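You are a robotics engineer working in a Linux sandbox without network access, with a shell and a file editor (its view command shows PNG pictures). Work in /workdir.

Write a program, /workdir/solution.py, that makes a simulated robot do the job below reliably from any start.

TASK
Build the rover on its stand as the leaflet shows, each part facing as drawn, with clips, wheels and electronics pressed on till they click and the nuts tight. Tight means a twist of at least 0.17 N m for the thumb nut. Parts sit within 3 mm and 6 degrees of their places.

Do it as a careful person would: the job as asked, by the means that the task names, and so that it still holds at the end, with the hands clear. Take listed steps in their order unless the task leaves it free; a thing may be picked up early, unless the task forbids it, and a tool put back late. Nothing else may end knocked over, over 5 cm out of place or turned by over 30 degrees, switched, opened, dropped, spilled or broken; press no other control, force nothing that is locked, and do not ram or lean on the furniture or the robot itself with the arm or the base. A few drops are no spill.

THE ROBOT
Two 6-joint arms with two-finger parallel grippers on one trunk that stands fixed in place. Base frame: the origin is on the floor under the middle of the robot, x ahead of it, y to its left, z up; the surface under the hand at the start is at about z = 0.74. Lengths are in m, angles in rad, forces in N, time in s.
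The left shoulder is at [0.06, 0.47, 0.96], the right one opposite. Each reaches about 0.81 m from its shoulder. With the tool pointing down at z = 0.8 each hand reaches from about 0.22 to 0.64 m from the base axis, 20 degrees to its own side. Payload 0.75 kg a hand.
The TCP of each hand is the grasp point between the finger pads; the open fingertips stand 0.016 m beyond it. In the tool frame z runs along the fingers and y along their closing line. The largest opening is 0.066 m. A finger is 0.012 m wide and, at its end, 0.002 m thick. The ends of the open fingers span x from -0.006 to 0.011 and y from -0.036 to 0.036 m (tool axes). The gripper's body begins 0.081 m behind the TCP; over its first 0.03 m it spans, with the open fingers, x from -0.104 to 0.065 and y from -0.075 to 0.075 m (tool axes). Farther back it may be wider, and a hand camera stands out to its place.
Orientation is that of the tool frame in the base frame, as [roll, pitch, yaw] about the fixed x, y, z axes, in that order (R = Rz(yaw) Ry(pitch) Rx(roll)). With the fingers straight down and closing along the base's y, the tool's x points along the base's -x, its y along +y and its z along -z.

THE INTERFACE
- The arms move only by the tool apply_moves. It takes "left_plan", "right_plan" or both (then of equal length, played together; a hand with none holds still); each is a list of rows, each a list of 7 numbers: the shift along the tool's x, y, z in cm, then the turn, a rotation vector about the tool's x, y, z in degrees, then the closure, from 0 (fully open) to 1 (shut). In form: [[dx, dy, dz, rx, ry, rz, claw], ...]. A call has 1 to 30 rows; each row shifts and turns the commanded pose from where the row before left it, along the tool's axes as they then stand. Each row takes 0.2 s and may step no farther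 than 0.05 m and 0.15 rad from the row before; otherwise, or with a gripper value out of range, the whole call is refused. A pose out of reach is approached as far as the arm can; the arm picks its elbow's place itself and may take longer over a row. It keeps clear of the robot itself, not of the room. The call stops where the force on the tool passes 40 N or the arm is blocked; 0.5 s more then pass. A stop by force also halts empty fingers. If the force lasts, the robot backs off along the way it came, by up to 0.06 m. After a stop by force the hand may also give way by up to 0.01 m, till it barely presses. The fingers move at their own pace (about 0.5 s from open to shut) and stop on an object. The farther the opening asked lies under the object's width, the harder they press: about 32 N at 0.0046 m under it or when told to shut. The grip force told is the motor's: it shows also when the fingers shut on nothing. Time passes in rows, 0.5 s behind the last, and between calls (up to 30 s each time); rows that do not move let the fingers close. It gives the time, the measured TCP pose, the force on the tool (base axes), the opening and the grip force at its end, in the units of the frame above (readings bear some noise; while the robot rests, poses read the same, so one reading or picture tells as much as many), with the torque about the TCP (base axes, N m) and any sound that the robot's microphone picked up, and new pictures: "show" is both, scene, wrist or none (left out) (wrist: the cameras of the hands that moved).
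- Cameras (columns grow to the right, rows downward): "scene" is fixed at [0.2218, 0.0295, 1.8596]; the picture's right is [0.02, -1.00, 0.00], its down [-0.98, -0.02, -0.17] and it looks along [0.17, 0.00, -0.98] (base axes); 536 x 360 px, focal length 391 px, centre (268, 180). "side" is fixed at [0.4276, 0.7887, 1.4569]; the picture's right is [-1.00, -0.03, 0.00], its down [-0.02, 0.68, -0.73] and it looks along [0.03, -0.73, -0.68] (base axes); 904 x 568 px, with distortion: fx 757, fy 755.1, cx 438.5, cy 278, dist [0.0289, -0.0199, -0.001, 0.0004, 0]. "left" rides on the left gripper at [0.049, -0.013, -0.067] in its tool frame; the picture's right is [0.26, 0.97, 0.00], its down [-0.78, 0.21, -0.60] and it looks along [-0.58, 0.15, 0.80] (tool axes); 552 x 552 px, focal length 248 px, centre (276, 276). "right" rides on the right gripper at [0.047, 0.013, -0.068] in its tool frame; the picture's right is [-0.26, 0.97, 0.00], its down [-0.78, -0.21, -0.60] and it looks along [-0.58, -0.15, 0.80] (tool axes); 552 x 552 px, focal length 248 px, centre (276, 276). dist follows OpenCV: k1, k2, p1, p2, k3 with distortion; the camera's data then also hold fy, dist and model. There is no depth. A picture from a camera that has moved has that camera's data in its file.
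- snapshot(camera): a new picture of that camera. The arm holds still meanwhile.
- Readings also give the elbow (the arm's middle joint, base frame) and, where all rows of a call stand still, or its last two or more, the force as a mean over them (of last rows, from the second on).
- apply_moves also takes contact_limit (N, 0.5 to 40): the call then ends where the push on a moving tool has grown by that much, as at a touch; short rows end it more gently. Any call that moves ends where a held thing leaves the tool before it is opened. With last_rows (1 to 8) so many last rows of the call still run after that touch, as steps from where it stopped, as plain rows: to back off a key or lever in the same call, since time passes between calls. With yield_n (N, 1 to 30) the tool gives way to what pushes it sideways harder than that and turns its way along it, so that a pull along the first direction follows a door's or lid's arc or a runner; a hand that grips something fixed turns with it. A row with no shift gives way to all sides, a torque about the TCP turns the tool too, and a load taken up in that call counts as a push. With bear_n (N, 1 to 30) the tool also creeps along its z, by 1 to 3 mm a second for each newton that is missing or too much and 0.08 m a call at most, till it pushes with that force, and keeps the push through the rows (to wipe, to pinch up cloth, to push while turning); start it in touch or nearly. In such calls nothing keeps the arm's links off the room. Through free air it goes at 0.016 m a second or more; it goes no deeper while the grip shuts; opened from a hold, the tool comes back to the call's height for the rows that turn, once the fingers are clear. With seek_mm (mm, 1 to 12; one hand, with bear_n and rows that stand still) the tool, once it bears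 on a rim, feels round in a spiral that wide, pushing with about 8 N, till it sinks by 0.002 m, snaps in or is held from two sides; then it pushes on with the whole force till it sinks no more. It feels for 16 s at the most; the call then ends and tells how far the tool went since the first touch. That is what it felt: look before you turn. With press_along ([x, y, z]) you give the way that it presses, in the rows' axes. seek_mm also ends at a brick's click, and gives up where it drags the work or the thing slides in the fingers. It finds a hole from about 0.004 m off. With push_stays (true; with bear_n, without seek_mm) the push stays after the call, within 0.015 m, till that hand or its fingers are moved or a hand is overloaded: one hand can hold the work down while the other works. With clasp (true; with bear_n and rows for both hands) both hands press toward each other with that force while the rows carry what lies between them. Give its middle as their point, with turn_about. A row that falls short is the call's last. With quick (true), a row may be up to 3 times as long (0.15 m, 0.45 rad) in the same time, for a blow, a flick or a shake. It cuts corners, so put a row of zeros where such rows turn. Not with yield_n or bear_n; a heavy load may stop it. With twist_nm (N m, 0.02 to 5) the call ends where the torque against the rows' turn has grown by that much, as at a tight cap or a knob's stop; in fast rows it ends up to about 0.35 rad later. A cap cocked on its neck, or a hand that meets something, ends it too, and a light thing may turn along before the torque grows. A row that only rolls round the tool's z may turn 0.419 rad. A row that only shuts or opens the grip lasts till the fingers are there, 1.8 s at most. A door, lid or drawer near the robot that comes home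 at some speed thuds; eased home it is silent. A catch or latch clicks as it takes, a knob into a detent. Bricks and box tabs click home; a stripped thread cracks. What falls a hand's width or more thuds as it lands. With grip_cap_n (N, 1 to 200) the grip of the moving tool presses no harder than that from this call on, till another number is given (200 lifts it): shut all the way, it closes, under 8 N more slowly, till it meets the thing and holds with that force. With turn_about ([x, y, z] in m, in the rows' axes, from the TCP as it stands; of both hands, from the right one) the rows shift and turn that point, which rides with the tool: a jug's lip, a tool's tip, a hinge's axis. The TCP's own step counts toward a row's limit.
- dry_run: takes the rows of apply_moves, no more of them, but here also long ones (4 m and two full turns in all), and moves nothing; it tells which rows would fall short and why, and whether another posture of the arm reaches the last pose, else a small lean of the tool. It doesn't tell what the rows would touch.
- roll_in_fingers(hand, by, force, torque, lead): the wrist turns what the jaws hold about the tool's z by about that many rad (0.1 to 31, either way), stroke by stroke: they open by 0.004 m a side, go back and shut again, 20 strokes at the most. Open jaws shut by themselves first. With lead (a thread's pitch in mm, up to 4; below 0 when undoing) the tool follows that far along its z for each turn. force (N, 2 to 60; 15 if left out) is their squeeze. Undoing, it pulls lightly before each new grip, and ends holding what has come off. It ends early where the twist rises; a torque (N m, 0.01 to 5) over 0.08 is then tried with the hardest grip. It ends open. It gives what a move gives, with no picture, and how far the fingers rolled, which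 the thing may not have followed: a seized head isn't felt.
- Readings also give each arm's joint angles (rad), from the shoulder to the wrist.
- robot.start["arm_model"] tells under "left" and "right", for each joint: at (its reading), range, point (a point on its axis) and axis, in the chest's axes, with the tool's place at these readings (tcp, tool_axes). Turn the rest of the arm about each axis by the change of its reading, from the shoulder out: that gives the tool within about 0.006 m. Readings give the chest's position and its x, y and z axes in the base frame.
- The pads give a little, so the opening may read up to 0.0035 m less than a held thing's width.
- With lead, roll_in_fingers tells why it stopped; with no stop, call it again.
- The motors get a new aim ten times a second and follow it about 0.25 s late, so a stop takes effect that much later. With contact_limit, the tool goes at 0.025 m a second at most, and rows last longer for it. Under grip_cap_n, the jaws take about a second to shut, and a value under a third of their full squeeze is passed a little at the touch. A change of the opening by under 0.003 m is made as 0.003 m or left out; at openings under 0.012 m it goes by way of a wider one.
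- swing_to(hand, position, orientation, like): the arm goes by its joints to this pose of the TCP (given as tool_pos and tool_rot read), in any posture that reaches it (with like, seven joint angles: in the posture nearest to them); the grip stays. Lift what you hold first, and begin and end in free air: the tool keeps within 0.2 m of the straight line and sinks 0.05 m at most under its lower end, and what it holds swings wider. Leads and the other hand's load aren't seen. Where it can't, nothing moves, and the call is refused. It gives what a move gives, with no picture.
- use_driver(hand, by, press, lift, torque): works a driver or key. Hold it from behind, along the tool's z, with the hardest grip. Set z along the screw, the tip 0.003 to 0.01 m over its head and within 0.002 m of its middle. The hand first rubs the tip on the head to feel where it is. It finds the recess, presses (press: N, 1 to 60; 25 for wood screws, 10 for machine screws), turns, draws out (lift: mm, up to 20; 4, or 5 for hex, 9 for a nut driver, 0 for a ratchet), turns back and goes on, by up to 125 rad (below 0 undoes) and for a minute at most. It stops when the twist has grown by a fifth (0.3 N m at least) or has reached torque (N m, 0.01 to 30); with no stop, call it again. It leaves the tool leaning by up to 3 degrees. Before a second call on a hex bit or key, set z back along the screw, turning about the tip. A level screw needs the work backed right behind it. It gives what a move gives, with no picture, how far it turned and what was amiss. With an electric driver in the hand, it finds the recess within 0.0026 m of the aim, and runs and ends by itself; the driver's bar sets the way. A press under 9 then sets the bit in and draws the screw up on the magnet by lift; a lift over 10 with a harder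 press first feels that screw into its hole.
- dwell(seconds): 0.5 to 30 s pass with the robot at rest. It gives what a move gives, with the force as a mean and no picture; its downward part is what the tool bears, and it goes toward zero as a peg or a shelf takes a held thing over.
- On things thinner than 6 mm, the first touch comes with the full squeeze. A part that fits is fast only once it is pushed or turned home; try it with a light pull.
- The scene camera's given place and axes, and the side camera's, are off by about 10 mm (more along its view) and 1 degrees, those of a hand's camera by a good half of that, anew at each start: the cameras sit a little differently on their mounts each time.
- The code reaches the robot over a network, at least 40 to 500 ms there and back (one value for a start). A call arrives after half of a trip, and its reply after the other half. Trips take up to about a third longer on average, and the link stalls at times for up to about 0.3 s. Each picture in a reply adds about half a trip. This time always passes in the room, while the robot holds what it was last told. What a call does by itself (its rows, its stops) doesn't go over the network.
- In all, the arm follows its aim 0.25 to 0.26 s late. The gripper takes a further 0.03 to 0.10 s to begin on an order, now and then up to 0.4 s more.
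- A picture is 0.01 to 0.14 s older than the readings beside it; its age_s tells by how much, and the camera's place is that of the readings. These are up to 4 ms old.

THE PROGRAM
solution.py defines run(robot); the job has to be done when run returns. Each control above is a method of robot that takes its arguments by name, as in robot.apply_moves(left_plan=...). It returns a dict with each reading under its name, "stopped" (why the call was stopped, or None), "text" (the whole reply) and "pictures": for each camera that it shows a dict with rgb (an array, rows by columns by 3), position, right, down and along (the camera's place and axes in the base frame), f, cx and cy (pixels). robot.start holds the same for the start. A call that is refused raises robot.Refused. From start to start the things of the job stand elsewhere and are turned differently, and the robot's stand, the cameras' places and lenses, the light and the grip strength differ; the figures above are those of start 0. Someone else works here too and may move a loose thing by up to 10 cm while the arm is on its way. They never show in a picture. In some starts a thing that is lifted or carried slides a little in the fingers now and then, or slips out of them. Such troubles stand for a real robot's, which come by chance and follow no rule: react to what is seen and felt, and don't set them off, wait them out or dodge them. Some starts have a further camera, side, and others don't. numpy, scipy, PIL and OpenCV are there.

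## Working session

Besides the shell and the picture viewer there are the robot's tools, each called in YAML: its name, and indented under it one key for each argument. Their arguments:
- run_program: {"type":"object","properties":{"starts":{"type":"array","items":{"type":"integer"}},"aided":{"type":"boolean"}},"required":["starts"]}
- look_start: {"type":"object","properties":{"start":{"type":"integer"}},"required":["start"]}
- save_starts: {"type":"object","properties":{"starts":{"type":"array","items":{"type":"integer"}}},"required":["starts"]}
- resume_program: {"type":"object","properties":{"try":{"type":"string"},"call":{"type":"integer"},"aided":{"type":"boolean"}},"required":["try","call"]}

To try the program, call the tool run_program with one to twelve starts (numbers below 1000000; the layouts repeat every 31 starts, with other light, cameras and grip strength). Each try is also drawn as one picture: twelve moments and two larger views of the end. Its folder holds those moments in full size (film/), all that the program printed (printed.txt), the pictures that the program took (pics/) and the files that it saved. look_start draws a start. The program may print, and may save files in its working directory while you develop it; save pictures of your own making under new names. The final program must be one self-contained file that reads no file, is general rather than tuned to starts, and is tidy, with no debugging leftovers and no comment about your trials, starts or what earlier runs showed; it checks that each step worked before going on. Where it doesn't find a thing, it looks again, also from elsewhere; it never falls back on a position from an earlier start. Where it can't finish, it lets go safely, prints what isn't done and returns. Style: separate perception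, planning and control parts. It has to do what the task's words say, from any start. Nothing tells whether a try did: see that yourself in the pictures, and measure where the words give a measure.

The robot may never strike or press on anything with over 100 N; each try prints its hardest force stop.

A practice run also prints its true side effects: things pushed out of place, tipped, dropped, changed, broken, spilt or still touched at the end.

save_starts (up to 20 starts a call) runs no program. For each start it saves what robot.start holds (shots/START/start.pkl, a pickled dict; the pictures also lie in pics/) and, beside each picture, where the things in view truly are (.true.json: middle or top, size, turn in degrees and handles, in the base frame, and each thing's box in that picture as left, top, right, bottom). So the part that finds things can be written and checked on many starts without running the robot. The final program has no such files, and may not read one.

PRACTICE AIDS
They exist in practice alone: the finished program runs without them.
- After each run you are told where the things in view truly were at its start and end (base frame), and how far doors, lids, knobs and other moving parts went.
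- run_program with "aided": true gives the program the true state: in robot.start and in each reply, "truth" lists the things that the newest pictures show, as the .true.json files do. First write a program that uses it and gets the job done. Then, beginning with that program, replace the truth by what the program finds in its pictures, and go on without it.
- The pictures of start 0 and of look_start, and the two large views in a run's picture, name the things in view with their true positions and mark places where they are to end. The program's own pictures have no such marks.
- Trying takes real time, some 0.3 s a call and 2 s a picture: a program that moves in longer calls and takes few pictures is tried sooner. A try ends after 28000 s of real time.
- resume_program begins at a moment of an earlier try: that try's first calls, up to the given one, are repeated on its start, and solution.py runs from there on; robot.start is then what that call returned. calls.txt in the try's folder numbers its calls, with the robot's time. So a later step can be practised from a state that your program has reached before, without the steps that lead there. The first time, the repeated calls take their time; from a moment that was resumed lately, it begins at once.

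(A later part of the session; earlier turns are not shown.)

```bash
cd /workdir && cat src/g_control.py src/d_map.py
```

```text
# ======================================================================================
# Control: one arm
# ======================================================================================

class Trouble(Exception):
    """A step did not go as planned."""


class Arm:
    """Moves one arm by its joints, allowing for their give and friction. Poses and postures are true ones.

    failures: the tool's poses in which a grasp or a fitting went wrong.
    """

    STIFFNESS = np.array([45.0, 250, 230, 12, 115, 12])
    SAG = np.array([0, 2.85, 2.0, 0, 4.0, 0]) / 1000
    FRICTION = np.array([2.0, 3.5, 3.0, 1.0, 1.0, 2.0]) / 1000
    LOAD_FRICTION = np.array([0, 1.35, 0.2, 0, 0, 0]) / 1000
    DEADBAND = np.array([0.25, 0.5, 0.5, 1.0, 1.0, 2.0]) / 1000

    def __init__(self, robot, hand):
        self.robot, self.hand, side = robot, hand, 1 if hand == "left" else -1
        self.signs = np.array([-side, 1, 1, -side, 1, -side])
        self.chain = Chain((60, 470 * side, 960))
        self.home = np.array([0.35 * side, -0.5, 2.2, 0, 1.4, 0])
        self.closure, self.bias, self.held, self.sounds, self.failures = 0.0, np.eye(4), None, "", []
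        self.read(robot.start)
        mount = inv(self.chain.tool(self.reading)) @ Picture(robot.start["pictures"][hand]).T
        self.calibration = Calibration(self.chain, mount)
        self.restart(self.reading, True)

    def restart(self, command, lost):
        """Takes a posture for the robot's own aim. lost: whether that is only a guess."""
        self.aim, self.command, self.told, self.lost = self.reading, command, self.chain.tool(command), lost

    def read(self, reply):
        """Takes over a reply's readings; the tool's pose sharpens the joint angles."""
        q = np.array(reply[self.hand + "_joint angles"])[[0, 1, 3, 4, 5, 6]] * self.signs
        told = pose(np.array(reply[self.hand + "_tool_pos"]) * 1000,
                    Rotation.from_euler("xyz", reply[self.hand + "_tool_rot"]).as_matrix())
        origins, axes, _, T = self.chain.links(q)
        weights = np.repeat([1 / 0.08, 1 / 0.001], 3)
        slope = carried_along(T[:3, 3], origins, axes).T * weights[:, None]
        self.reading = q + np.linalg.solve(slope.T @ slope + np.eye(6) / 0.001 ** 2, slope.T @ (gap(T, told) * weights))
        self.opening = reply[self.hand + "_width"] * 1000
        self.force = np.array(reply.get(self.hand + "_mean force") or reply[self.hand + "_ft_force"])
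        self.reply, self.sounds = reply, self.sounds + str(reply.get("heard") or "")
        if reply.get('heard'): note('HEARD', reply['heard'])  #D

    def posture(self):
        return self.calibration.true(self.reading)

    def tool(self):
        return self.chain.tool(self.posture())

    def clicked(self):
        """Whether the last thing heard was a part snapping in, and not one popping off."""
        return self.sounds.rfind("snap") > self.sounds.rfind("pop")

    def gripping(self):
        """Whether the fingers are shut on something."""
        return self.closure == 1 and self.opening > 2.5

    def slipped(self):
        """Whether the fingers no longer have their load by the faces by which they lifted it."""
        return not self.gripping() or abs(self.opening - self.held.width) > 4

    def lead(self, q, way):
        """How far the command has to lie beyond a posture that is reached in this direction."""
        torque = self.chain.links(q)[2]
        drag = way * (self.FRICTION + self.LOAD_FRICTION * np.abs(torque))
        return drag - self.SAG * torque

    def swing(self, command):
        """Sets the robot's own aim outright. Only in free air."""
        T = self.chain.tool(command)
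        self.read(self.robot.swing_to(hand=self.hand, position=(T[:3, 3] / 1000).tolist(),
                                      orientation=Rotation.from_matrix(T[:3, :3]).as_euler("xyz").tolist(),
                                      like=np.insert(command * self.signs, 2, 0).tolist()))
        self.restart(command, False)

    def spaced(self, commands):
        """Commanded postures, with more between them where a row would be too long."""
        spaced, last = [], self.command
        for command in commands:
            for count in itertools.count(1):
                postures = last + (command - last) * np.linspace(0, 1, count + 1)[:, None]
                poses = self.chain.tool(postures)
                steps = np.array([gap(np.eye(4), inv(a) @ b) for a, b in zip(poses, poses[1:])])
                if np.linalg.norm(steps[:, :3], axis=1).max() < 48 and np.linalg.norm(steps[:, 3:], axis=1).max() < 0.145:
                    break
            spaced, last = spaced + list(postures[1:]), command
        return spaced

    def row(self, command):
        """The next row, toward a commanded posture. Rows count to two decimals; the rest goes into later ones."""
        step = gap(np.eye(4), inv(self.told) @ self.chain.tool(command))
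        shift, turn = np.round(step[:3] / 10, 2), np.round(step[3:] / DEG, 2)
        self.command, self.told = command, self.told @ pose(shift * 10, rot(turn * DEG))
        return [float(value) for value in (*shift, *turn, self.closure)]

    def send(self, commands, **options):
        """Plays commanded postures. Returns False if the robot stopped or fell short."""
        commands = self.spaced(commands)
        while commands:
            count = 30 if len(commands) > 34 else len(commands) if len(commands) <= 30 else len(commands) - 5
            rows, commands = [self.row(command) for command in commands[:count]], commands[count:]
            reply = self.robot.apply_moves(**{self.hand + "_plan": rows}, **({} if commands else options))
            self.read(reply)
            if reply["stopped"] or "out of reach" in reply["text"] or "would meet" in reply["text"]:
                note("STOPPED", self.hand, reply["stopped"] or reply["text"][:300].replace("\n", " "))  #D
                self.restart(self.reading + self.lead(self.reading, 0) / 2, True)
                return False
        return True

    def follow(self, path, still=0, push=None, **options):
        """Goes through postures, a row for each. push: a force (N) at the fingertips that swells meanwhile, then ends."""
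        command, commands = self.command, []
        for goal in self.calibration.reading(np.array(path)):
            way = np.where(np.abs(goal - self.aim) > self.DEADBAND, np.sign(goal - self.aim), 0)
            self.aim = np.where(way, goal, self.aim)
            low, high = self.aim + self.lead(self.aim, -1), self.aim + self.lead(self.aim, 1)
            command = np.where(way < 0, low, np.where(way > 0, high, np.clip(command, low, high)))
            commands.append(command)
        if push is not None:
            origins, axes, _, T = self.chain.links(self.aim)
            torque = carried_along(apply(T, FINGERTIP), origins, axes)[:, :3] @ push / 1000
            shares = np.r_[0, 0.35, 0.7, np.ones(len(commands) + 3), 0.5, 0]
            commands = list(commands + [command] * 8 + np.outer(shares, torque / self.STIFFNESS))
        return self.send(commands + commands[-1:] * still, **options)

    def paced(self, leg, speed):
        """Postures along a leg, a row apart, that start and end gently. Speed: mm a row."""
        leg = np.array(leg)
        fine = np.vstack([leg[:1]] + [sweep(a, b, 40)[1:] for a, b in zip(leg, leg[1:])])
        poses = self.chain.tool(fine)
        steps = np.array([gap(a, b) for a, b in zip(poses, poses[1:])])
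        lengths = np.maximum(np.linalg.norm(steps[:, :3], axis=1) / speed, np.linalg.norm(steps[:, 3:], axis=1) / 0.14)
        marks = np.r_[0, np.cumsum(np.maximum(lengths, np.abs(np.diff(fine, axis=0)).max(1) / 0.2) + 1e-9)]
        count = int(np.ceil(marks[-1] + 1.5))
        pace = np.minimum(1, 0.25 + 0.4 * np.minimum(np.arange(count), np.arange(count)[::-1]))
        at = np.cumsum(pace) / pace.sum() * marks[-1]
        return [np.array([np.interp(mark, marks, column) for column in fine.T]) for mark in at]

    def travel(self, legs, **options):
        if self.lost:
            with contextlib.suppress(self.robot.Refused):
                self.swing(self.reading + self.lead(self.reading, 0))
        self.bias = np.eye(4)
        return self.follow([q for leg in legs for q in self.paced(leg, 40)], **options)

    def glide(self, *poses, step=4.0, turn=0.05, still=2, **options):
        """Moves the tool straight from one nearby pose to the next, by about a step a row."""
        if not self.follow(self.line(poses, step, turn), still, **options):
            raise Trouble("the arm was stopped")

    def wind(self, poses, twist_nm):
        """Turns the tool through nearby poses. Returns whether the twist rose by so much that it ended there."""
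        if self.follow(self.line(poses, 4.0, 0.15), twist_nm=twist_nm):
            return False
        if "torque grew" not in str(self.reply["stopped"]):
            raise Trouble("the arm was stopped")
        self.relax()
        return True

    def line(self, poses, step, turn):
        first = self.calibration.true(self.aim)
        stops, path = [self.chain.tool(first)] + [self.bias @ T for T in poses], []
        for start, end in zip(stops, stops[1:]):
            miss = gap(start, end)
            count = int(max(norm(miss[:3]) / step, norm(miss[3:]) / turn)) + 1
            path += [blend(start, end, share) for share in np.linspace(0, 1, count + 1)[1:]]
        q = self.chain.solve(np.array(path))
        q[:, [3, 5]] = np.unwrap(np.vstack([first, q])[:, [3, 5]], axis=0)[1:]
        return np.clip(q, self.chain.LOW - 0.01, self.chain.HIGH + 0.01)

    def learn(self, point):
        """Allows from now on for how far the tool, at one of its points, fell short of its aim."""
        wanted = inv(self.bias) @ self.chain.tool(self.calibration.true(self.aim)) @ pose(point)
        miss = gap(self.tool() @ pose(point), wanted)
        self.bias = twist(miss * np.repeat([0.65, 0.5], 3), wanted[:3, 3]) @ self.bias

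    def close_in(self, T, point, way, distances, **options):
        """Nears a pose in short steps through free air, each of which corrects the next."""
        for distance in distances:
            self.glide(pose(-way * distance) @ T, **(options if distance == distances[-1] else {}))
            self.learn(point)

    def reach_in(self, T, distances):
        """Lowers the open fingers into a pose. If something keeps them from it, they rise again."""
        self.close_in(T, PAD, -EZ, distances)
        note("reached", apply(T, PAD) - apply(self.tool(), PAD))  #D
        if norm(apply(T, PAD) - apply(self.tool(), PAD)) > 6:
            self.failures.append(T)
            self.relax()
            self.glide(pose(30 * EZ) @ self.tool())
            raise Trouble("the open fingers meet something")

    def relax(self):
        """Takes back any push."""
        self.aim = self.reading
        self.send([self.reading + self.lead(self.reading, 0)] * 2)

    def set_opening(self, opening, **options):
        self.closure = float(np.clip(1 - opening / OPENING, 0, 1))
        self.send([self.command] * 2, **options)
        note("opening", opening, round(self.opening, 1), self.reply[self.hand + "_gripper_force"])  #D

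    def picture(self):
        """The picture that came with the last move, or a new one."""
        data = (self.reply.get("pictures") or {}).get(self.hand) if self.reply is not self.robot.start else None
        if data is None:
            self.send([self.command] * 2, show="wrist")
            data = self.reply["pictures"].get(self.hand) or self.robot.snapshot(camera=self.hand)["pictures"][self.hand]
        self.reply = {**self.reply, "pictures": None}
        return WristPicture(data, self.calibration, self.reading, self.opening, self.held is not None)

    def holds(self, kind):
        return self.held is not None and self.held.kind is kind

    def bodies(self):
        """The gripper and its load, in the tool's frame."""
        gripper = Thing(gripper_shape(self.hand, round(self.opening)), np.eye(4))
        return [gripper] + ([Thing(self.held.body, self.held.T)] if self.held else [])


# ======================================================================================
# Perception: the map of the table, and the arms' calibration against it
# ======================================================================================

def soften(information, covariance):
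    """Information that is left when a further error is added."""
    return np.linalg.solve(np.eye(6) + information @ covariance, information)


class Calibration:
    """What parts one arm's readings from the truth: joint offsets, bending under weight and the camera's mount."""

    SPREAD = np.r_[np.array([1.2, 1.2, 1.2, 2, 2, 3.5]) * DEG, 1e-6, 0.0015, 0.003, 0.01, 0.015, 1e-6,
                   [7] * 3, [0.7 * DEG] * 3]
    LOCAL_SPREAD = np.array([1.2, 1.2, 1.5, 3, 3, 4]) / 1000

    def __init__(self, chain, mount):
        self.chain, self.first_mount = chain, mount
        self.values, self.prior = np.zeros(18), np.diag(self.SPREAD ** -2)
        self.local, self.local_doubt, self.locality = np.zeros(6), np.diag(self.LOCAL_SPREAD ** 2), np.zeros(6)

    def nearness(self, q):
        """How much the local offsets, which come from the last pictures, still say about a posture."""
        return np.exp(-(((q - self.locality) / [0.5, 0.5, 0.5, 1.2, 1.0, 2.0]) ** 2).sum(-1, keepdims=True))

    def error(self, q, local=True):
        return self.values[:6] + self.values[6:12] * self.chain.links(q)[2] + local * self.nearness(q) * self.local

    def true(self, reading):
        return reading + self.error(reading)

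    def reading(self, q):
        return q - self.error(q - self.values[:6])

    def mount(self):
        return twist(self.values[12:], FINGERTIP) @ self.first_mount

    def camera(self, reading):
        return self.chain.tool(self.true(reading)) @ self.mount()

    def slopes(self, readings, points):
        """How points that ride with the camera move and turn with each value."""
        origins, axes, torque, T = self.chain.links(readings + self.error(readings, local=False))
        joints = carried_along(points[:, None], origins, axes)
        tool_axes, tip = T[:, :3, :3].transpose(0, 2, 1), T[:, :3, :3] @ FINGERTIP + T[:, :3, 3]
        shifts = np.concatenate([tool_axes, 0 * tool_axes], -1)
        slopes = [joints, joints * torque[..., None], shifts, carried_along(points[:, None], tip[:, None], tool_axes)]
        return T @ self.mount(), np.concatenate(slopes, 1).transpose(0, 2, 1)

    def localise(self, reading, terms):
        """Updates the local offsets by the slopes, weights and misses of one picture's sightings."""
        kept = 0.93 * self.nearness(reading)
        information = np.linalg.inv(kept ** 2 * self.local_doubt + (1 - kept ** 2) * np.diag(self.LOCAL_SPREAD ** 2))
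        pull = information @ (kept * self.local)
        for slope, weights, miss in terms:
            information, pull = information + slope.T @ weights @ slope, pull + slope.T @ weights @ miss
        self.local_doubt, self.locality = np.linalg.inv(information), reading
        self.local = self.local_doubt @ pull

    def find_fingers(self, pictures):
        """Takes the camera's mount from where the open fingers show, against the background of several pictures."""
        view = copy.copy(pictures[0])
        view.levels, view.hidden = np.mean([p.levels for p in pictures], 0).astype(np.uint16), 0 * view.hidden
        fingers, fits = Thing(finger_shape(OPENING), np.eye(4)), []
        for depth in (-12, -6, 0, 6, 12):
            view.T = self.first_mount
            for _, T in match_poses(view, fingers.shape, [pose(view.T[:3, 2] * depth)], 20, level=False):
                view.T = inv(T) @ self.first_mount
                fit = Fit([(view, fingers)], [Tie(view, 7, 0.6 * DEG)]).run(8)
                fits.append((fit.quality(fingers)[0], view.T, fit.information))
        quality, self.first_mount, information = max(fits, key=lambda entry: entry[0])
        note("fingers", round(quality, 2), self.first_mount[:3, 3])  #D
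        L = lever(self.first_mount[:3, 3] - FINGERTIP)
        self.prior[12:, 12:] = soften(L.T @ information @ L, np.diag(np.repeat([0.3, 0.4 * DEG], 3) ** 2))


class WristPicture(Picture):
    """A picture from a hand's camera, with the fingers left out."""

    def __init__(self, data, calibration, reading, opening, holding):
        super().__init__(data)
        self.calibration, self.reading, self.opening, self.holding = calibration, reading, opening, holding
        self.screen()

    def place(self):
        self.T = self.calibration.camera(self.reading)

    def screen(self):
        self.place()
        tool = inv(self.calibration.mount())
        joints = self.calibration.chain.links(self.calibration.true(self.reading))[0][1:4]
        limbs = [Thing(limb_shape(), pose(a, turn_onto(EZ, b - a))) for a, b in zip(joints, joints[1:])]
        self.hidden = self.cover([Thing(finger_root_shape(self.opening), self.T @ tool), *limbs], 10)
        if self.holding:
            self.riders = [Thing(finger_shape(self.opening, 0.7), tool)]
        else:
            self.hidden |= self.cover([Thing(finger_shape(self.opening, 0.7), self.T @ tool)], 2)


class Part(Thing):
    """A thing of a known kind. seat: where it sits on the rover; levels: poses that tell its height and lean there."""

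    def __init__(self, kind, T, seat=None, levels=None):
        super().__init__(kind.shape, T)
        self.kind, self.body, self.seat, self.levels = kind, kind.body, seat, levels
        self.absences, self.fast, self.turned = 0, False, 0.0

    def middle(self):
        return apply(self.T, self.shape.centre)

    def loose(self):
        return self.kind in KIT and self.seat is None

    def solid(self):
        return Thing(self.body, self.T, self)


class Load(Part):
    """A part in a hand. Its poses are in the tool's frame; the anchor is where it was when last it moved there."""

    def __init__(self, kind, T, grip, width):
        """grip: the tool's pose in the part's frame with the pinched faces flat between the fingers."""
        super().__init__(kind, T)
        self.anchor, self.pinch, self.across, self.width = self.T, apply(grip, PAD), grip[:3, 1], width
        self.refused = False

    def settle(self, picture, others):
        """Takes its pose from a picture in which the fingers have just shut on it where it lay."""
        tool = picture.T @ inv(picture.calibration.mount())
        centred = pose((0, -apply(self.T, self.pinch)[1], 0)) @ self.T
        results = []
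        for T in (centred, spin(self.squaring(), PAD) @ centred):
            thing = Thing(self.shape, tool @ T)
            ties = [Tie(thing, (1.5, 1.5, 0.4), np.array([1, 1, 4]) * DEG, at=pose(apply(tool, PAD)))]
            results.append((Fit([(picture, thing)], ties, others).run(8, 500).quality(thing)[0], inv(tool) @ thing.T))
        quality, T = max(results, key=lambda entry: entry[0])
        note("settle", round(quality, 2), gap(self.T, T) * [1, 1, 1, 57, 57, 57], "pinch at", apply(T, self.pinch))  #D
        self.T = self.anchor = T

    def squaring(self):
        """The turn by which the fingers bring the pinched faces flat against themselves."""
        return rotvec(turn_onto(self.T[:3, :3] @ self.across, EY))

    def follow(self, picture, others):
        """Takes its pose from a picture, allowing for a slip. Returns how well the picture bears it out."""
        tool = picture.T @ inv(picture.calibration.mount())

        def fit(T, shift, turn, reach):
            thing = Thing(self.shape, tool @ T)
            ties = [Tie(thing, shift, np.array(turn) * DEG, at=tool @ pose(PAD))]
            return Fit([(picture, thing)], ties, others).run(reach, 500).quality(thing)[0], inv(tool) @ thing.T

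        firm = fit(self.anchor, 0.3, 0.4, 3)
        slipped = fit(self.anchor, (3, 0.5, 3), (1.5, 8, 1.5), 10)
        if max(firm[0], slipped[0]) < 0.4:
            tries = [pose(shift) @ spin(angle * DEG * EY, PAD) @ self.anchor
                     for angle in (-24, -12, 0, 12, 24) for shift in (0 * EZ, 5 * EZ)]
            slipped = max([slipped] + [fit(T, (4, 0.5, 4), (2, 8, 2), 12) for T in tries], key=lambda entry: entry[0])
        quality, self.T = firm
        before, after = (picture.project(apply(tool @ T, self.shape.points)) for T in (self.anchor, slipped[1]))
        moved = np.linalg.norm(after - before, axis=1)[picture.shows(before)]
        if slipped[0] > max(firm[0] + 0.04, 0.3) and (not len(moved) or moved.mean() > 1.6):
            quality, self.T = slipped
            note("SLIP", gap(self.anchor, self.T) * [1, 1, 1, 57, 57, 57], round(firm[0], 2), round(quality, 2), moved.mean())  #D
            self.anchor = self.T
        note("load", self.kind.name, round(quality, 2), gap(self.anchor, self.T) * [1, 1, 1, 57, 57, 57], "free", gap(self.anchor, slipped[1]) * [1, 1, 1, 57, 57, 57], round(slipped[0], 2))  #D
        picture.riders.append(Thing(self.body, inv(picture.calibration.mount()) @ self.T))
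        return quality


class Sighting:
    """Where one picture shows a part, relative to the camera."""

    def __init__(self, outline, part):
        picture = outline.picture
        self.calibration, self.reading, self.part = picture.calibration, picture.reading, part
        self.seen, information = outline.evidence()
        ray = inv(self.seen)[:3, 3] - part.shape.centre
        extent = np.ptp(picture.project(outline.points()), axis=0).mean() + 1
        floor = np.diag(np.repeat([0.2 + 0.001 * norm(ray), 0.2 * DEG + 0.3 / extent], 3) ** 2)
        floor[:3, :3] += np.outer(ray, ray) * (0.5 / extent + 0.01 * (part.kind is WHEEL)) ** 2
        if part.kind.axle is not None:
            floor[3:, 3:] += 1e4 * np.outer(part.kind.axle, part.kind.axle)
        self.information = soften(information, floor)

    def repeated_by(self, picture, within=0.15):
        return picture.calibration is self.calibration and np.abs(picture.reading - self.reading).max() < within


class World:
    """What stands where, as far as the pictures have told."""

    def __init__(self, calibrations):
        self.calibrations, self.sightings = calibrations, []
        self.parts, self.clutter, self.table = [], [Thing(trunk_shape(), np.eye(4))], np.zeros((0, 3))
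        self.around_deck = []

    def of(self, kind):
        return [part for part in self.parts if part.kind is kind]

    def add(self, part):
        """Enters a part that was found. The table reaches at least that far, and a cradle under it will stay."""
        self.parts.append(part)
        self.table = np.vstack([self.table, part.middle()])
        footing = pose((*part.T[:2, 3], TABLE_Z), rot(np.arctan2(part.T[1, 0], part.T[0, 0]) * EZ))
        if part.kind.cradle and abs(part.T[2, 3] - part.kind.perches[0][2, 3]) < 2.5:
            self.clutter.append(Thing(part.kind.cradle, footing))
        if part.kind is DECK and not self.around_deck:
            self.around_deck.append(Thing(Shape([(slab(100, 130, 60, (0, 15)), "wood")], 8), footing))

    def unsafe(self):
        """Where nothing should be put down: around the rover, and where the deck's rest may lie hidden."""
        return [Thing(rover_shadow(True), self.of(STAND)[0].T)] + self.around_deck * (not self.of(DECK_REST))

    def remove(self, part):
        self.parts.remove(part)

    def moved(self, part, T):
        """Gives a part a new pose; its earlier sightings stay with the old one."""
        ghost = copy.copy(part)
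        for sighting in self.sightings:
            sighting.part = ghost if sighting.part is part else sighting.part
        part.T, part.absences = T, 0

    def obstacles(self, without=None, clutter=True):
        return [part.solid() for part in self.parts if part is not without] + self.clutter * clutter

    def register(self, picture, reach=4, parts=None, slack=1.0):
        """Sets a picture's camera by the known parts in it, and notes where it shows them. Returns their qualities."""
        parts = [part for part in (self.parts if parts is None else parts)
                 if picture.share_seen(part) > 0.15 and norm(part.middle() - picture.T[:3, 3]) < 12 * part.shape.radius + 200]
        stand_ins = [Thing(part.shape, part.T) for part in parts]
        ties = [Tie(picture, 2 * slack, 0.4 * DEG * slack)] + [Tie(thing, slack, slack * DEG) for thing in stand_ins]
        others = [part for part in self.parts if part not in parts]
        fit = Fit([(picture, thing) for thing in stand_ins], ties, others).run(reach, 400)
        qualities = {}
        for part, outline in zip(parts, fit.outlines):
            if outline.weight.sum() > 6:
                qualities[part] = outline.quality()
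                if qualities[part] > 0.4:
                    self.sightings = [s for s in self.sightings if not (s.part is part and s.repeated_by(picture))]
                    self.sightings.append(Sighting(outline, part))
                    part.absences = 0
                elif qualities[part] < 0.2 and outline.weight.sum() > 15:
                    part.absences += 1
        return qualities

    def observe(self, picture, focus, thorough):
        """Corrects the arm's pose by a picture, going mainly by one part; if thorough, also the whole map."""
        qualities = self.register(picture)
        if thorough:
            self.adjust(1)
        sightings = [sighting for sighting in self.sightings if sighting.reading is picture.reading]
        if qualities.get(focus, 0) <= 0.4:
            sightings += [sighting for sighting in self.sightings if sighting.part is focus and sighting.repeated_by(picture, 0.25)]
        doubt = np.diag(np.repeat([0.5, 0.5 * DEG], 3) ** 2)
        picture.calibration.localise(picture.reading, [
            (-slope[:, :6], weights if part is focus else soften(weights, doubt), miss)
            for part, slope, weights, miss in self.terms(sightings, 6.0)])
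        picture.place()
        note("observe", " ".join(f"{'*' * (s.part is focus)}{s.part.kind.name[:5]}:{qualities.get(s.part, 0):.2f}({s.miss[0]:.1f},{s.miss[1]:.1f},{s.miss[2]:.1f})" for s in sightings), "low", [(p.kind.name[:5], round(q, 2)) for p, q in qualities.items() if q <= 0.4], "local", picture.calibration.local * 1000)  #D
        return qualities

    def adjust(self, rounds=3):
        """Finds the calibrations and the parts' poses that agree best with all sightings."""
        parts = list(dict.fromkeys(sighting.part for sighting in self.sightings))
        first = 18 * len(self.calibrations)
        slots = {part: first + 6 * k + np.arange(6) for k, part in enumerate(parts)}
        for turn in range(rounds):
            leniency = 4.0 * 3 ** (rounds - 1 - turn)
            information, pull = np.zeros((first + 6 * len(parts),) * 2), np.zeros(first + 6 * len(parts))
            for number, calibration in enumerate(self.calibrations):
                own = 18 * number + np.arange(18)
                information[np.ix_(own, own)] += calibration.prior
                pull[own] -= calibration.prior @ calibration.values
                sightings = [sighting for sighting in self.sightings if sighting.calibration is calibration]
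                for part, slope, weights, miss in self.terms(sightings, leniency):
                    index = np.r_[own, slots[part]]
                    information[np.ix_(index, index)] += slope.T @ weights @ slope
                    pull[index] -= slope.T @ weights @ miss
            for part, index in slots.items():
                weights, miss = self.lying(part, leniency)
                information[index, index] += weights + np.repeat([30.0, 0.3], 3) ** -2
                pull[index] += weights * miss
            change = np.linalg.solve(information, pull)
            for number, calibration in enumerate(self.calibrations):
                calibration.values = calibration.values + change[18 * number:18 * number + 18]
            for part, index in slots.items():
                part.T = twist(change[index], part.T[:3, 3]) @ part.T
                if part.kind.grounded(part.T)[2, 3] > part.T[2, 3] + 1:
                    part.T = part.kind.settled(part.T)

    @staticmethod
    def terms(sightings, leniency):
        """For each of some sightings by one arm: its part, and the slope, weights and size of its miss."""
        if not sightings:
            return
        cameras, slopes = sightings[0].calibration.slopes(np.array([s.reading for s in sightings]),
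                                                          np.array([s.part.T[:3, 3] for s in sightings]))
        for sighting, camera, slope in zip(sightings, cameras, slopes):
            seen = camera @ sighting.seen
            T = sighting.part.T if sighting.part.kind.axle is None else sighting.part.kind.nearest(sighting.part.T, seen)
            axes = np.kron(np.eye(2), seen[:3, :3])
            miss, weights = gap(seen, T), axes @ sighting.information @ axes.T
            sighting.miss, sighting.chi = miss, miss @ weights @ miss  #D
            yield sighting.part, np.c_[-slope, np.eye(6)], weights / (1 + miss @ weights @ miss / leniency ** 2), miss

    @staticmethod
    def lying(part, leniency):
        """Weights and misses of a part's height and lean, if it seems to lie flat."""
        miss = gap(part.T, part.kind.settled(part.T, part.levels))
        weights = np.array([0, 0, 0.3 ** -2, (0.2 * DEG) ** -2, (0.2 * DEG) ** -2, 0])
        if part.kind not in (STAND, LEAFLET):
            weights = weights / (1 + weights @ miss ** 2 / (1.5 * leniency) ** 2) ** 2
        return weights, miss
```

```bash
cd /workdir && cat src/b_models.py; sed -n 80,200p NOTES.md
```

```text
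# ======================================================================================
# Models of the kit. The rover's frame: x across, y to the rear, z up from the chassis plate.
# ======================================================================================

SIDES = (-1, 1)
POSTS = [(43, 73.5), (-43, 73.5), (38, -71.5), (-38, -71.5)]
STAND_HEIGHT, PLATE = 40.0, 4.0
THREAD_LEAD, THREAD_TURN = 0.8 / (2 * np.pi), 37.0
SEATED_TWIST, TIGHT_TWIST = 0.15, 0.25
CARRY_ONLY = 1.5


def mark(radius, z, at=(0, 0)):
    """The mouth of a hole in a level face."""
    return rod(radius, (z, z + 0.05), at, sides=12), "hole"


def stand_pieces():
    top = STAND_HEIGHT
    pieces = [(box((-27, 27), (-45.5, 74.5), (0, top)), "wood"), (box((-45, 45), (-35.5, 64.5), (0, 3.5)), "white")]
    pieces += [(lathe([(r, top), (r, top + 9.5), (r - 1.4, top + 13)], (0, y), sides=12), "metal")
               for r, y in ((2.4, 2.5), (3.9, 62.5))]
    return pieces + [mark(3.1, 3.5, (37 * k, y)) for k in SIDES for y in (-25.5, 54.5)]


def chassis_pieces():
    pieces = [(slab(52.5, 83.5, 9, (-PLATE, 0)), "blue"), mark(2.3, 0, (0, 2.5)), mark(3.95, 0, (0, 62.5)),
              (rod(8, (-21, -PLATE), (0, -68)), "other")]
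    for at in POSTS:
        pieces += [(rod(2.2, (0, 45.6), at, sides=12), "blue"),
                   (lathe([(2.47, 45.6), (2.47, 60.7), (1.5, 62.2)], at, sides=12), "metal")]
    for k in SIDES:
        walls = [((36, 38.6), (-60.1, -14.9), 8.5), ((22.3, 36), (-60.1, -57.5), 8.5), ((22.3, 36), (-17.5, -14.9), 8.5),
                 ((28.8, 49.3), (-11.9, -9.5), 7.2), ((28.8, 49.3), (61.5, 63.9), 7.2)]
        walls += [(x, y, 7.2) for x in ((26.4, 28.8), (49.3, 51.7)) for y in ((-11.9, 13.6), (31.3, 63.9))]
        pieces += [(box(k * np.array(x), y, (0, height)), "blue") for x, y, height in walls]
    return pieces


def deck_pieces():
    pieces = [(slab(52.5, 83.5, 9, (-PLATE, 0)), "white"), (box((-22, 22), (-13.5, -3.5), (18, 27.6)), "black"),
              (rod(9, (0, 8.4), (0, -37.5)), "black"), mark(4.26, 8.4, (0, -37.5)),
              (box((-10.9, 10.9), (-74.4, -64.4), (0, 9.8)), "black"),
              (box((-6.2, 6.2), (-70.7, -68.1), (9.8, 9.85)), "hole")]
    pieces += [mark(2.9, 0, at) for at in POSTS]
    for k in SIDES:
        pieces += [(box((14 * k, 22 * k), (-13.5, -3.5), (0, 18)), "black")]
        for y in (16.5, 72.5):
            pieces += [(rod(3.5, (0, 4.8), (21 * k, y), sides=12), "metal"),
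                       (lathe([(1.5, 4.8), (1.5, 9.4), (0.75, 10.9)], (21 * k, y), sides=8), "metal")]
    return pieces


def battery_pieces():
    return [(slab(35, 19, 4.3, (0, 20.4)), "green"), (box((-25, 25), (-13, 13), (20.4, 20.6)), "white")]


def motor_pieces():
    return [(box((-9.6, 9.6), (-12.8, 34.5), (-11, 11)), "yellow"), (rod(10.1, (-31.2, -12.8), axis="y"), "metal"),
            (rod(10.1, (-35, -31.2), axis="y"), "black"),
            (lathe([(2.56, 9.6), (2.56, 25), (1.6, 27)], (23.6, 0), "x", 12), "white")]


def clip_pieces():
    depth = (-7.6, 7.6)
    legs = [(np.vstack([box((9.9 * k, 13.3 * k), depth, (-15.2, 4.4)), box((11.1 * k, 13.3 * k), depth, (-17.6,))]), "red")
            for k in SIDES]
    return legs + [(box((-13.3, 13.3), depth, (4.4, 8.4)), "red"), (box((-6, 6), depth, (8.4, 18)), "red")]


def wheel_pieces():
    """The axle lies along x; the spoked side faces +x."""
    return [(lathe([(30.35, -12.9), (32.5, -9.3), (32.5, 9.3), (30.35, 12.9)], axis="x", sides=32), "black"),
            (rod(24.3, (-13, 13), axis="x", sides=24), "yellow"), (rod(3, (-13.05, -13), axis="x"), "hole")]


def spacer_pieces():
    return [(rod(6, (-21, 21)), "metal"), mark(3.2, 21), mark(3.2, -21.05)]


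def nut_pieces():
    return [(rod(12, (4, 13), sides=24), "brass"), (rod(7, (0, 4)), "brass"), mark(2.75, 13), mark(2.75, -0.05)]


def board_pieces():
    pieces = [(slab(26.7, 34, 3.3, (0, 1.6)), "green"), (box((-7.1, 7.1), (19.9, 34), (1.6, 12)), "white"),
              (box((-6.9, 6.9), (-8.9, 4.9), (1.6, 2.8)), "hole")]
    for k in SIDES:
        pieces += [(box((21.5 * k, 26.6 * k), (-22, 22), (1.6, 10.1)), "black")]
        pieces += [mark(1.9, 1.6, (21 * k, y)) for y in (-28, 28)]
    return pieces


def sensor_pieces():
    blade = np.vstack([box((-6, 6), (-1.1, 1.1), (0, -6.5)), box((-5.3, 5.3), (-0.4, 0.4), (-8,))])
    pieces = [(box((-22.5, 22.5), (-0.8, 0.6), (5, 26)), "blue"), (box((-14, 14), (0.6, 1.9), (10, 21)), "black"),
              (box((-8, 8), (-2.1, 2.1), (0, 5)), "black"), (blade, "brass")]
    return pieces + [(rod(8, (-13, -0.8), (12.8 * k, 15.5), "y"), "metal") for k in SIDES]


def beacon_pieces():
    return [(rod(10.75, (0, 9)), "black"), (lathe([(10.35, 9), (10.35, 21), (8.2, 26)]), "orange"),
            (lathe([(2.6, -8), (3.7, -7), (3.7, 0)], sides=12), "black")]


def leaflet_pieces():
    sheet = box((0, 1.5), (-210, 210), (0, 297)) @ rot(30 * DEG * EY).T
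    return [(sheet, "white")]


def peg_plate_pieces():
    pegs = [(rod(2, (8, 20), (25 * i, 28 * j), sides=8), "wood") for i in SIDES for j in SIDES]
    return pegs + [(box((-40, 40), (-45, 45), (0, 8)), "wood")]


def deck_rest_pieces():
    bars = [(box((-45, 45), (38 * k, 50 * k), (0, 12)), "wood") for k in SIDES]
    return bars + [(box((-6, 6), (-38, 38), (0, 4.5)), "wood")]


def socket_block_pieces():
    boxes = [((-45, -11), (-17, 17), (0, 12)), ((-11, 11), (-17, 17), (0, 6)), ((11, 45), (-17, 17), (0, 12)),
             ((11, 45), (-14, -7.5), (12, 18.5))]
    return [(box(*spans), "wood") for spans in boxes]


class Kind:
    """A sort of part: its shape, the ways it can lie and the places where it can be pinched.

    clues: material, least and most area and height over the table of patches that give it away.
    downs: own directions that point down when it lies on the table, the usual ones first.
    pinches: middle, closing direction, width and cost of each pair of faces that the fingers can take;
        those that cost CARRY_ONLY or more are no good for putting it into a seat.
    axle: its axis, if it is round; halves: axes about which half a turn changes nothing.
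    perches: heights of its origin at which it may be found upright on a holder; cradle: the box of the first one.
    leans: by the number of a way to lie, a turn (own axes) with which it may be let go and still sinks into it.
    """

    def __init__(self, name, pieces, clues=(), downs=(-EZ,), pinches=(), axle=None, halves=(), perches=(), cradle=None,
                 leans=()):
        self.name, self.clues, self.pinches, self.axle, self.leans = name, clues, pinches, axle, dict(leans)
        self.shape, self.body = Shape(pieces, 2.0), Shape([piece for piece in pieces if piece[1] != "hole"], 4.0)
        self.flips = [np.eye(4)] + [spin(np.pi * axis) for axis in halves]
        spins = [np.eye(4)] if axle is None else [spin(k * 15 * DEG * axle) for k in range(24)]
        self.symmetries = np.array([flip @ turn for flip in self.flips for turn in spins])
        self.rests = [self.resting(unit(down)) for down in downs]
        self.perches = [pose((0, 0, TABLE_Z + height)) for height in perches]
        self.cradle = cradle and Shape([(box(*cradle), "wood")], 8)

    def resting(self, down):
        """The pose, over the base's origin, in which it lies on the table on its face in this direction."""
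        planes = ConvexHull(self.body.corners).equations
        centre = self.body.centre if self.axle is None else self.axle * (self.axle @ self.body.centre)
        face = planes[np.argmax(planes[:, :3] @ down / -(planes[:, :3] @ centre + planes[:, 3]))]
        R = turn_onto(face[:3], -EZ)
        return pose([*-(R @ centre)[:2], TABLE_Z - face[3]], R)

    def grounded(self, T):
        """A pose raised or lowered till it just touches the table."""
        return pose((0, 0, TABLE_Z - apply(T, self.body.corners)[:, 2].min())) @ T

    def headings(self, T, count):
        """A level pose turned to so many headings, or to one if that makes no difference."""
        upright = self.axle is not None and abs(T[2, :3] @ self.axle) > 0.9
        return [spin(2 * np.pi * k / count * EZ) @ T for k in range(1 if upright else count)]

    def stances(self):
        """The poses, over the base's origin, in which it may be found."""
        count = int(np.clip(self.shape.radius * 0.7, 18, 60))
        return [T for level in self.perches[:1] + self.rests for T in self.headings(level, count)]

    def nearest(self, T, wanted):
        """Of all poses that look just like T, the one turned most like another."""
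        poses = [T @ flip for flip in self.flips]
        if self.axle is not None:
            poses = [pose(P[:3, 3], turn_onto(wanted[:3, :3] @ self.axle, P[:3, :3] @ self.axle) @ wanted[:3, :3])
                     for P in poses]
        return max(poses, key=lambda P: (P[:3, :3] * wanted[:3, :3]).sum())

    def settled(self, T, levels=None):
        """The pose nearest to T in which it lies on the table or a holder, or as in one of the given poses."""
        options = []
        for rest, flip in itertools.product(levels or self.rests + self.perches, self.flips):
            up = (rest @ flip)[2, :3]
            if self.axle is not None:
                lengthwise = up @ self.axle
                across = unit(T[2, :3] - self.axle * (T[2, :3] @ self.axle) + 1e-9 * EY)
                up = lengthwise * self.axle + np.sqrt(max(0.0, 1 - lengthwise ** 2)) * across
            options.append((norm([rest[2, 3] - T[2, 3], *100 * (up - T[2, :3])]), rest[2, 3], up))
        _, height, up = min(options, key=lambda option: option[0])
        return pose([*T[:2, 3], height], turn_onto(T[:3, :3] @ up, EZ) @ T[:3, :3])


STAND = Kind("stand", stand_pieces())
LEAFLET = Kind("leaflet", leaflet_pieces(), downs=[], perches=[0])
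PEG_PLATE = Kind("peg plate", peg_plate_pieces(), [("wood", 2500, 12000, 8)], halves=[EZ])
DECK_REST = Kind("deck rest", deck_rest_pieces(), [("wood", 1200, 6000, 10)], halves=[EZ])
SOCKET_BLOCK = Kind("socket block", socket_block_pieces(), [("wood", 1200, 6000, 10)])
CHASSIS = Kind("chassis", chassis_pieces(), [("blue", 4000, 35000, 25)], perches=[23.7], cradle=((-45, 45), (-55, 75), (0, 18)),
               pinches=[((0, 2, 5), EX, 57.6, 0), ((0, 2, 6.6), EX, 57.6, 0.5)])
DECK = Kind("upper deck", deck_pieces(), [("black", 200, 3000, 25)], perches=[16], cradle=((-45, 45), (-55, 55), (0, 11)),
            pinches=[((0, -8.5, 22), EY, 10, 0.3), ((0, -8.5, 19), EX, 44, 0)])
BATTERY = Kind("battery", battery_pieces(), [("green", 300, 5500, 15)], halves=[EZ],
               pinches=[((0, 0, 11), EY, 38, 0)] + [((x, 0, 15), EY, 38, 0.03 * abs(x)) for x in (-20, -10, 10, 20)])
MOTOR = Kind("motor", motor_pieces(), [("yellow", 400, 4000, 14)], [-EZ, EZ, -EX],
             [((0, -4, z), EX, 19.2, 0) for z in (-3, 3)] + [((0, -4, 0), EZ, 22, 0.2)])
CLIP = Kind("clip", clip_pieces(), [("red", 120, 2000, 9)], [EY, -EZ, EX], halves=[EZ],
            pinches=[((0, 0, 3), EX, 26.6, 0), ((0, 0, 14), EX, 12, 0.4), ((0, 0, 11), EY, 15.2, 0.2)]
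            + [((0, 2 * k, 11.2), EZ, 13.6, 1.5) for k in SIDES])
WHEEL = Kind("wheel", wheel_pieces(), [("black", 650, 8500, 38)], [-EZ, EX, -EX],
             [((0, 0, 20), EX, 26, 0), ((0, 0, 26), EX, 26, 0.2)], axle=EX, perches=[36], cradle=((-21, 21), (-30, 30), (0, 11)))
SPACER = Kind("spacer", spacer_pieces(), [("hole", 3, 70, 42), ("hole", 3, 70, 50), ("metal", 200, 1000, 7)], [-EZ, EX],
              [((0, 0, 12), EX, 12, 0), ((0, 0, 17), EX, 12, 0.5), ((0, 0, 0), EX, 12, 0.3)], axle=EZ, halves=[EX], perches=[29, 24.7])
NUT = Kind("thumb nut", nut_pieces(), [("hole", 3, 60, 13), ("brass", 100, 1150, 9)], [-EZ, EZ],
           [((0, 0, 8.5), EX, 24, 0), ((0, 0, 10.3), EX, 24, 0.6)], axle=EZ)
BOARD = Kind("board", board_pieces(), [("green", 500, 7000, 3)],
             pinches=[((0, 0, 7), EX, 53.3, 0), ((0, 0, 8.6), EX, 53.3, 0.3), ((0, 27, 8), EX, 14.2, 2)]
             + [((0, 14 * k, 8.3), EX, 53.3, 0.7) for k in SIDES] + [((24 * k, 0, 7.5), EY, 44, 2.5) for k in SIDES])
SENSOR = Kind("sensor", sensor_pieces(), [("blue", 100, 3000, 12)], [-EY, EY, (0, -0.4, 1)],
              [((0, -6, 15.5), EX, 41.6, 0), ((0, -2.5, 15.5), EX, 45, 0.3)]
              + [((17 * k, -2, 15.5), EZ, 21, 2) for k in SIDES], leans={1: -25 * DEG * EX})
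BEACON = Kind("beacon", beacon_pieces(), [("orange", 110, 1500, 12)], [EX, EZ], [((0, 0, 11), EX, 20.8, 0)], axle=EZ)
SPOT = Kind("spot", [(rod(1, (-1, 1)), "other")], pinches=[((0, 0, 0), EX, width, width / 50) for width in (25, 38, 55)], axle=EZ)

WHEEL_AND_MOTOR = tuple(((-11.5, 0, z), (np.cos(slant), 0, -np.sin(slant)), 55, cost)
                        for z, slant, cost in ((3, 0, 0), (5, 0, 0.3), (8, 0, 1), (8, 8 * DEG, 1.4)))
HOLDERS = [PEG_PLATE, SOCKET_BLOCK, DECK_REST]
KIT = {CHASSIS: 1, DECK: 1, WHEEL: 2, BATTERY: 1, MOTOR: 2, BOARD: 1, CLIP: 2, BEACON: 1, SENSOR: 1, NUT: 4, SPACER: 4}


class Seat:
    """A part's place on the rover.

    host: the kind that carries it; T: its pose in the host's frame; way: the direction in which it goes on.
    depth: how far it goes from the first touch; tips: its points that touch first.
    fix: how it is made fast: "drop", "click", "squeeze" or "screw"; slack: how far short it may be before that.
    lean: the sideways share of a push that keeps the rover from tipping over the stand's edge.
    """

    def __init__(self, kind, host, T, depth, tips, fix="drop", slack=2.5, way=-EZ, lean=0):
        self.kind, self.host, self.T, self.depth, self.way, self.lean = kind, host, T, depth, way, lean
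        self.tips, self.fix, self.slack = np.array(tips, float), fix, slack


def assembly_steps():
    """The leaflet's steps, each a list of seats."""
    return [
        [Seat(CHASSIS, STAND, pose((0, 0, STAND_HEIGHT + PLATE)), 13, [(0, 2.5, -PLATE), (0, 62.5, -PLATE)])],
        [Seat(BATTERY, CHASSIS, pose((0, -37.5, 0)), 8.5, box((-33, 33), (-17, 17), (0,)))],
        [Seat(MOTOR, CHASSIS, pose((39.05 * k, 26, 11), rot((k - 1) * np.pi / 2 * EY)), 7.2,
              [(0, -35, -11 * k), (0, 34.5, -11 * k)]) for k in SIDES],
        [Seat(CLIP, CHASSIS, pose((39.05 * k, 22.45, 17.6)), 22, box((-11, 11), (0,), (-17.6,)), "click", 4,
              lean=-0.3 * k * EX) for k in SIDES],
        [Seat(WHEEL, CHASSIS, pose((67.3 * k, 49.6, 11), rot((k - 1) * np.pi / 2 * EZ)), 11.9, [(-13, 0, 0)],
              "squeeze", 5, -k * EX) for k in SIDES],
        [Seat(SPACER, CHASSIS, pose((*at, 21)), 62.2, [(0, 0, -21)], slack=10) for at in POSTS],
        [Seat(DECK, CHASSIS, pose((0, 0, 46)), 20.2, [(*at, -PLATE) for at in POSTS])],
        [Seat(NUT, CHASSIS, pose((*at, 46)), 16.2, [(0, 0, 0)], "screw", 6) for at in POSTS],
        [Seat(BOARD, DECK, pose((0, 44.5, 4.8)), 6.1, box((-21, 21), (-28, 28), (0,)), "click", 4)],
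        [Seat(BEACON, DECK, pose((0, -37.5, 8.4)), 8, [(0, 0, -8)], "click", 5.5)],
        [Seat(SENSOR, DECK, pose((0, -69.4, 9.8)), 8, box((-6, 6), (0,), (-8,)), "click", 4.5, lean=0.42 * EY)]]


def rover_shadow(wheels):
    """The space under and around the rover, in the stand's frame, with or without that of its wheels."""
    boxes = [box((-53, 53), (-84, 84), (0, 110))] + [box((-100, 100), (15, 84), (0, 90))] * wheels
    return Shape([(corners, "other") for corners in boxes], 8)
```

```bash
cd /workdir && cat tmp/lg.sh; ls runs | grep 042; for s in 62 68 75 90 64 92 72 65 70; do echo "== $s"; tmp/lg.sh 042:$s | grep -n "TROUBLE" | cut -c1-150 | head -14; done
```

```text
#!/bin/bash
# lg.sh RUN[:S] [from] [to] : the log without perception chatter
r=${1%%:*}; s='*'; [[ $1 == *:* ]] && s=${1##*:}
f=$(ls -d /workdir/runs/$(printf %03d $((10#$r)))_start$s|head -1)/log.txt
grep -avE "\] (observe|load|opening|examine|found|stand view|fingers|spoked)" $f | awk -v a=${2:-0} -v b=${3:-99999} '{n=substr($1,2)+0; if($1!~/^\[[0-9]/ || (n>=a&&n<=b)) print}' | sed -E 's/ [0-9]+s cpu[0-9]+\]/]/; s/  +/ /g' | cut -c1-220
042_start62
042_start64
042_start65
042_start66
042_start67
042_start68
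042_start70
042_start71
042_start72
042_start75
042_start90
042_start92
== 62
173:[416] TROUBLE the spacer has shifted in the fingers
185:[444] TROUBLE the spacer has shifted in the fingers
233:[564] TROUBLE the spacer does not go home in its seat
236:[572] TROUBLE the spacer is not where it was
304:[719] TROUBLE no spacer could be brought to its seat
310:[835] TROUBLE no spacer could be brought to its seat
315:[951] TROUBLE no spacer could be brought to its seat
320:[974] TROUBLE no spacer could be brought to its seat
325:[997] TROUBLE no spacer could be brought to its seat
330:[1020] TROUBLE there was no way to put the spacer aside
335:[1043] TROUBLE no spacer could be brought to its seat
341:[1159] TROUBLE no spacer could be brought to its seat
346:[1275] TROUBLE no spacer could be brought to its seat
== 68
143:[347] TROUBLE the spacer has shifted in the fingers
226:[502] TROUBLE the spacer does not go home in its seat
229:[509] TROUBLE the spacer is not where it was
276:[678] TROUBLE no spacer could be brought to its seat
282:[727] TROUBLE no spacer could be brought to its seat
283:[821] TROUBLE no spacer could be brought to its seat
284:[915] TROUBLE no spacer could be brought to its seat
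290:[1032] TROUBLE no spacer could be brought to its seat
296:[1119] TROUBLE no spacer could be brought to its seat
298:[1183] TROUBLE no spacer could be brought to its seat
300:[1248] TROUBLE no spacer could be brought to its seat
305:[1334] TROUBLE no spacer could be brought to its seat
== 75
18:[146] TROUBLE there was no way to put the spacer aside
24:[159] TROUBLE the arm was stopped on its way
193:[498] TROUBLE the spacer has shifted in the fingers
275:[658] TROUBLE the spacer does not go home in its seat
278:[666] TROUBLE the spacer is not where it was
311:[818] TROUBLE no spacer could be brought to its seat
312:[911] TROUBLE no spacer could be brought to its seat
314:[1009] TROUBLE no spacer could be brought to its seat
315:[1102] TROUBLE no spacer could be brought to its seat
316:[1196] TROUBLE no spacer could be brought to its seat
317:[1290] TROUBLE no spacer could be brought to its seat
319:[1388] TROUBLE no spacer could be brought to its seat
320:[1481] TROUBLE no spacer could be brought to its seat
321:[1575] TROUBLE no spacer could be brought to its seat
== 90
29:[128] TROUBLE the battery is not where it was
184:[434] TROUBLE the spacer has shifted in the fingers
270:[592] TROUBLE the spacer does not go home in its seat
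273:[600] TROUBLE the spacer is not where it was
357:[775] TROUBLE the spacer does not go home in its seat
361:[783] TROUBLE the spacer is not where it was
372:[895] TROUBLE no spacer could be brought to its seat
375:[964] TROUBLE no spacer could be brought to its seat
379:[978] TROUBLE the spacer is not properly between the fingers
380:[978] TROUBLE no free way
381:[978] TROUBLE no free way
382:[978] TROUBLE no free way
383:[978] TROUBLE no free way
384:[978] TROUBLE no free way
== 64
199:[499] TROUBLE the wheel does not go home in its seat
261:[644] TROUBLE the wheel does not go home in its seat
324:[790] TROUBLE the wheel does not go home in its seat
387:[936] TROUBLE the wheel does not go home in its seat
450:[1081] TROUBLE the wheel does not go home in its seat
513:[1225] TROUBLE the wheel does not go home in its seat
576:[1371] TROUBLE the wheel does not go home in its seat
639:[1516] TROUBLE the wheel does not go home in its seat
702:[1663] TROUBLE the wheel does not go home in its seat
== 92
103:[265] TROUBLE the motor is not in its seat
104:[359] TROUBLE no motor could be brought to its seat
105:[453] TROUBLE no motor could be brought to its seat
106:[547] TROUBLE no motor could be brought to its seat
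107:[641] TROUBLE no motor could be brought to its seat
108:[735] TROUBLE no motor could be brought to its seat
109:[829] TROUBLE no motor could be brought to its seat
110:[923] TROUBLE no motor could be brought to its seat
111:[1017] TROUBLE no motor could be brought to its seat
== 72
44:[165] TROUBLE the motor is not in its seat
50:[188] TROUBLE no motor could be brought to its seat
56:[211] TROUBLE no motor could be brought to its seat
62:[234] TROUBLE no motor could be brought to its seat
68:[257] TROUBLE no motor could be brought to its seat
74:[280] TROUBLE no motor could be brought to its seat
80:[303] TROUBLE no motor could be brought to its seat
86:[326] TROUBLE no motor could be brought to its seat
91:[349] TROUBLE no motor could be brought to its seat
== 65
24:[161] TROUBLE there was no way to put the spacer aside
26:[166] TROUBLE there was no way to put the spacer aside
134:[374] TROUBLE the wheel has shifted in the fingers
215:[623] TROUBLE no spacer could be brought to its seat
216:[717] TROUBLE no spacer could be brought to its seat
217:[811] TROUBLE no spacer could be brought to its seat
218:[905] TROUBLE no spacer could be brought to its seat
219:[999] TROUBLE no spacer could be brought to its seat
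221:[1064] TROUBLE no spacer could be brought to its seat
222:[1158] TROUBLE no spacer could be brought to its seat
223:[1252] TROUBLE no spacer could be brought to its seat
225:[1316] TROUBLE no spacer could be brought to its seat
== 70
197:[486] TROUBLE no spacer could be brought to its seat
198:[580] TROUBLE no spacer could be brought to its seat
204:[699] TROUBLE no spacer could be brought to its seat
206:[797] TROUBLE no spacer could be brought to its seat
207:[891] TROUBLE no spacer could be brought to its seat
209:[956] TROUBLE no spacer could be brought to its seat
214:[982] TROUBLE there was no way to put the spacer aside
215:[1076] TROUBLE no spacer could be brought to its seat
216:[1170] TROUBLE no spacer could be brought to its seat
```

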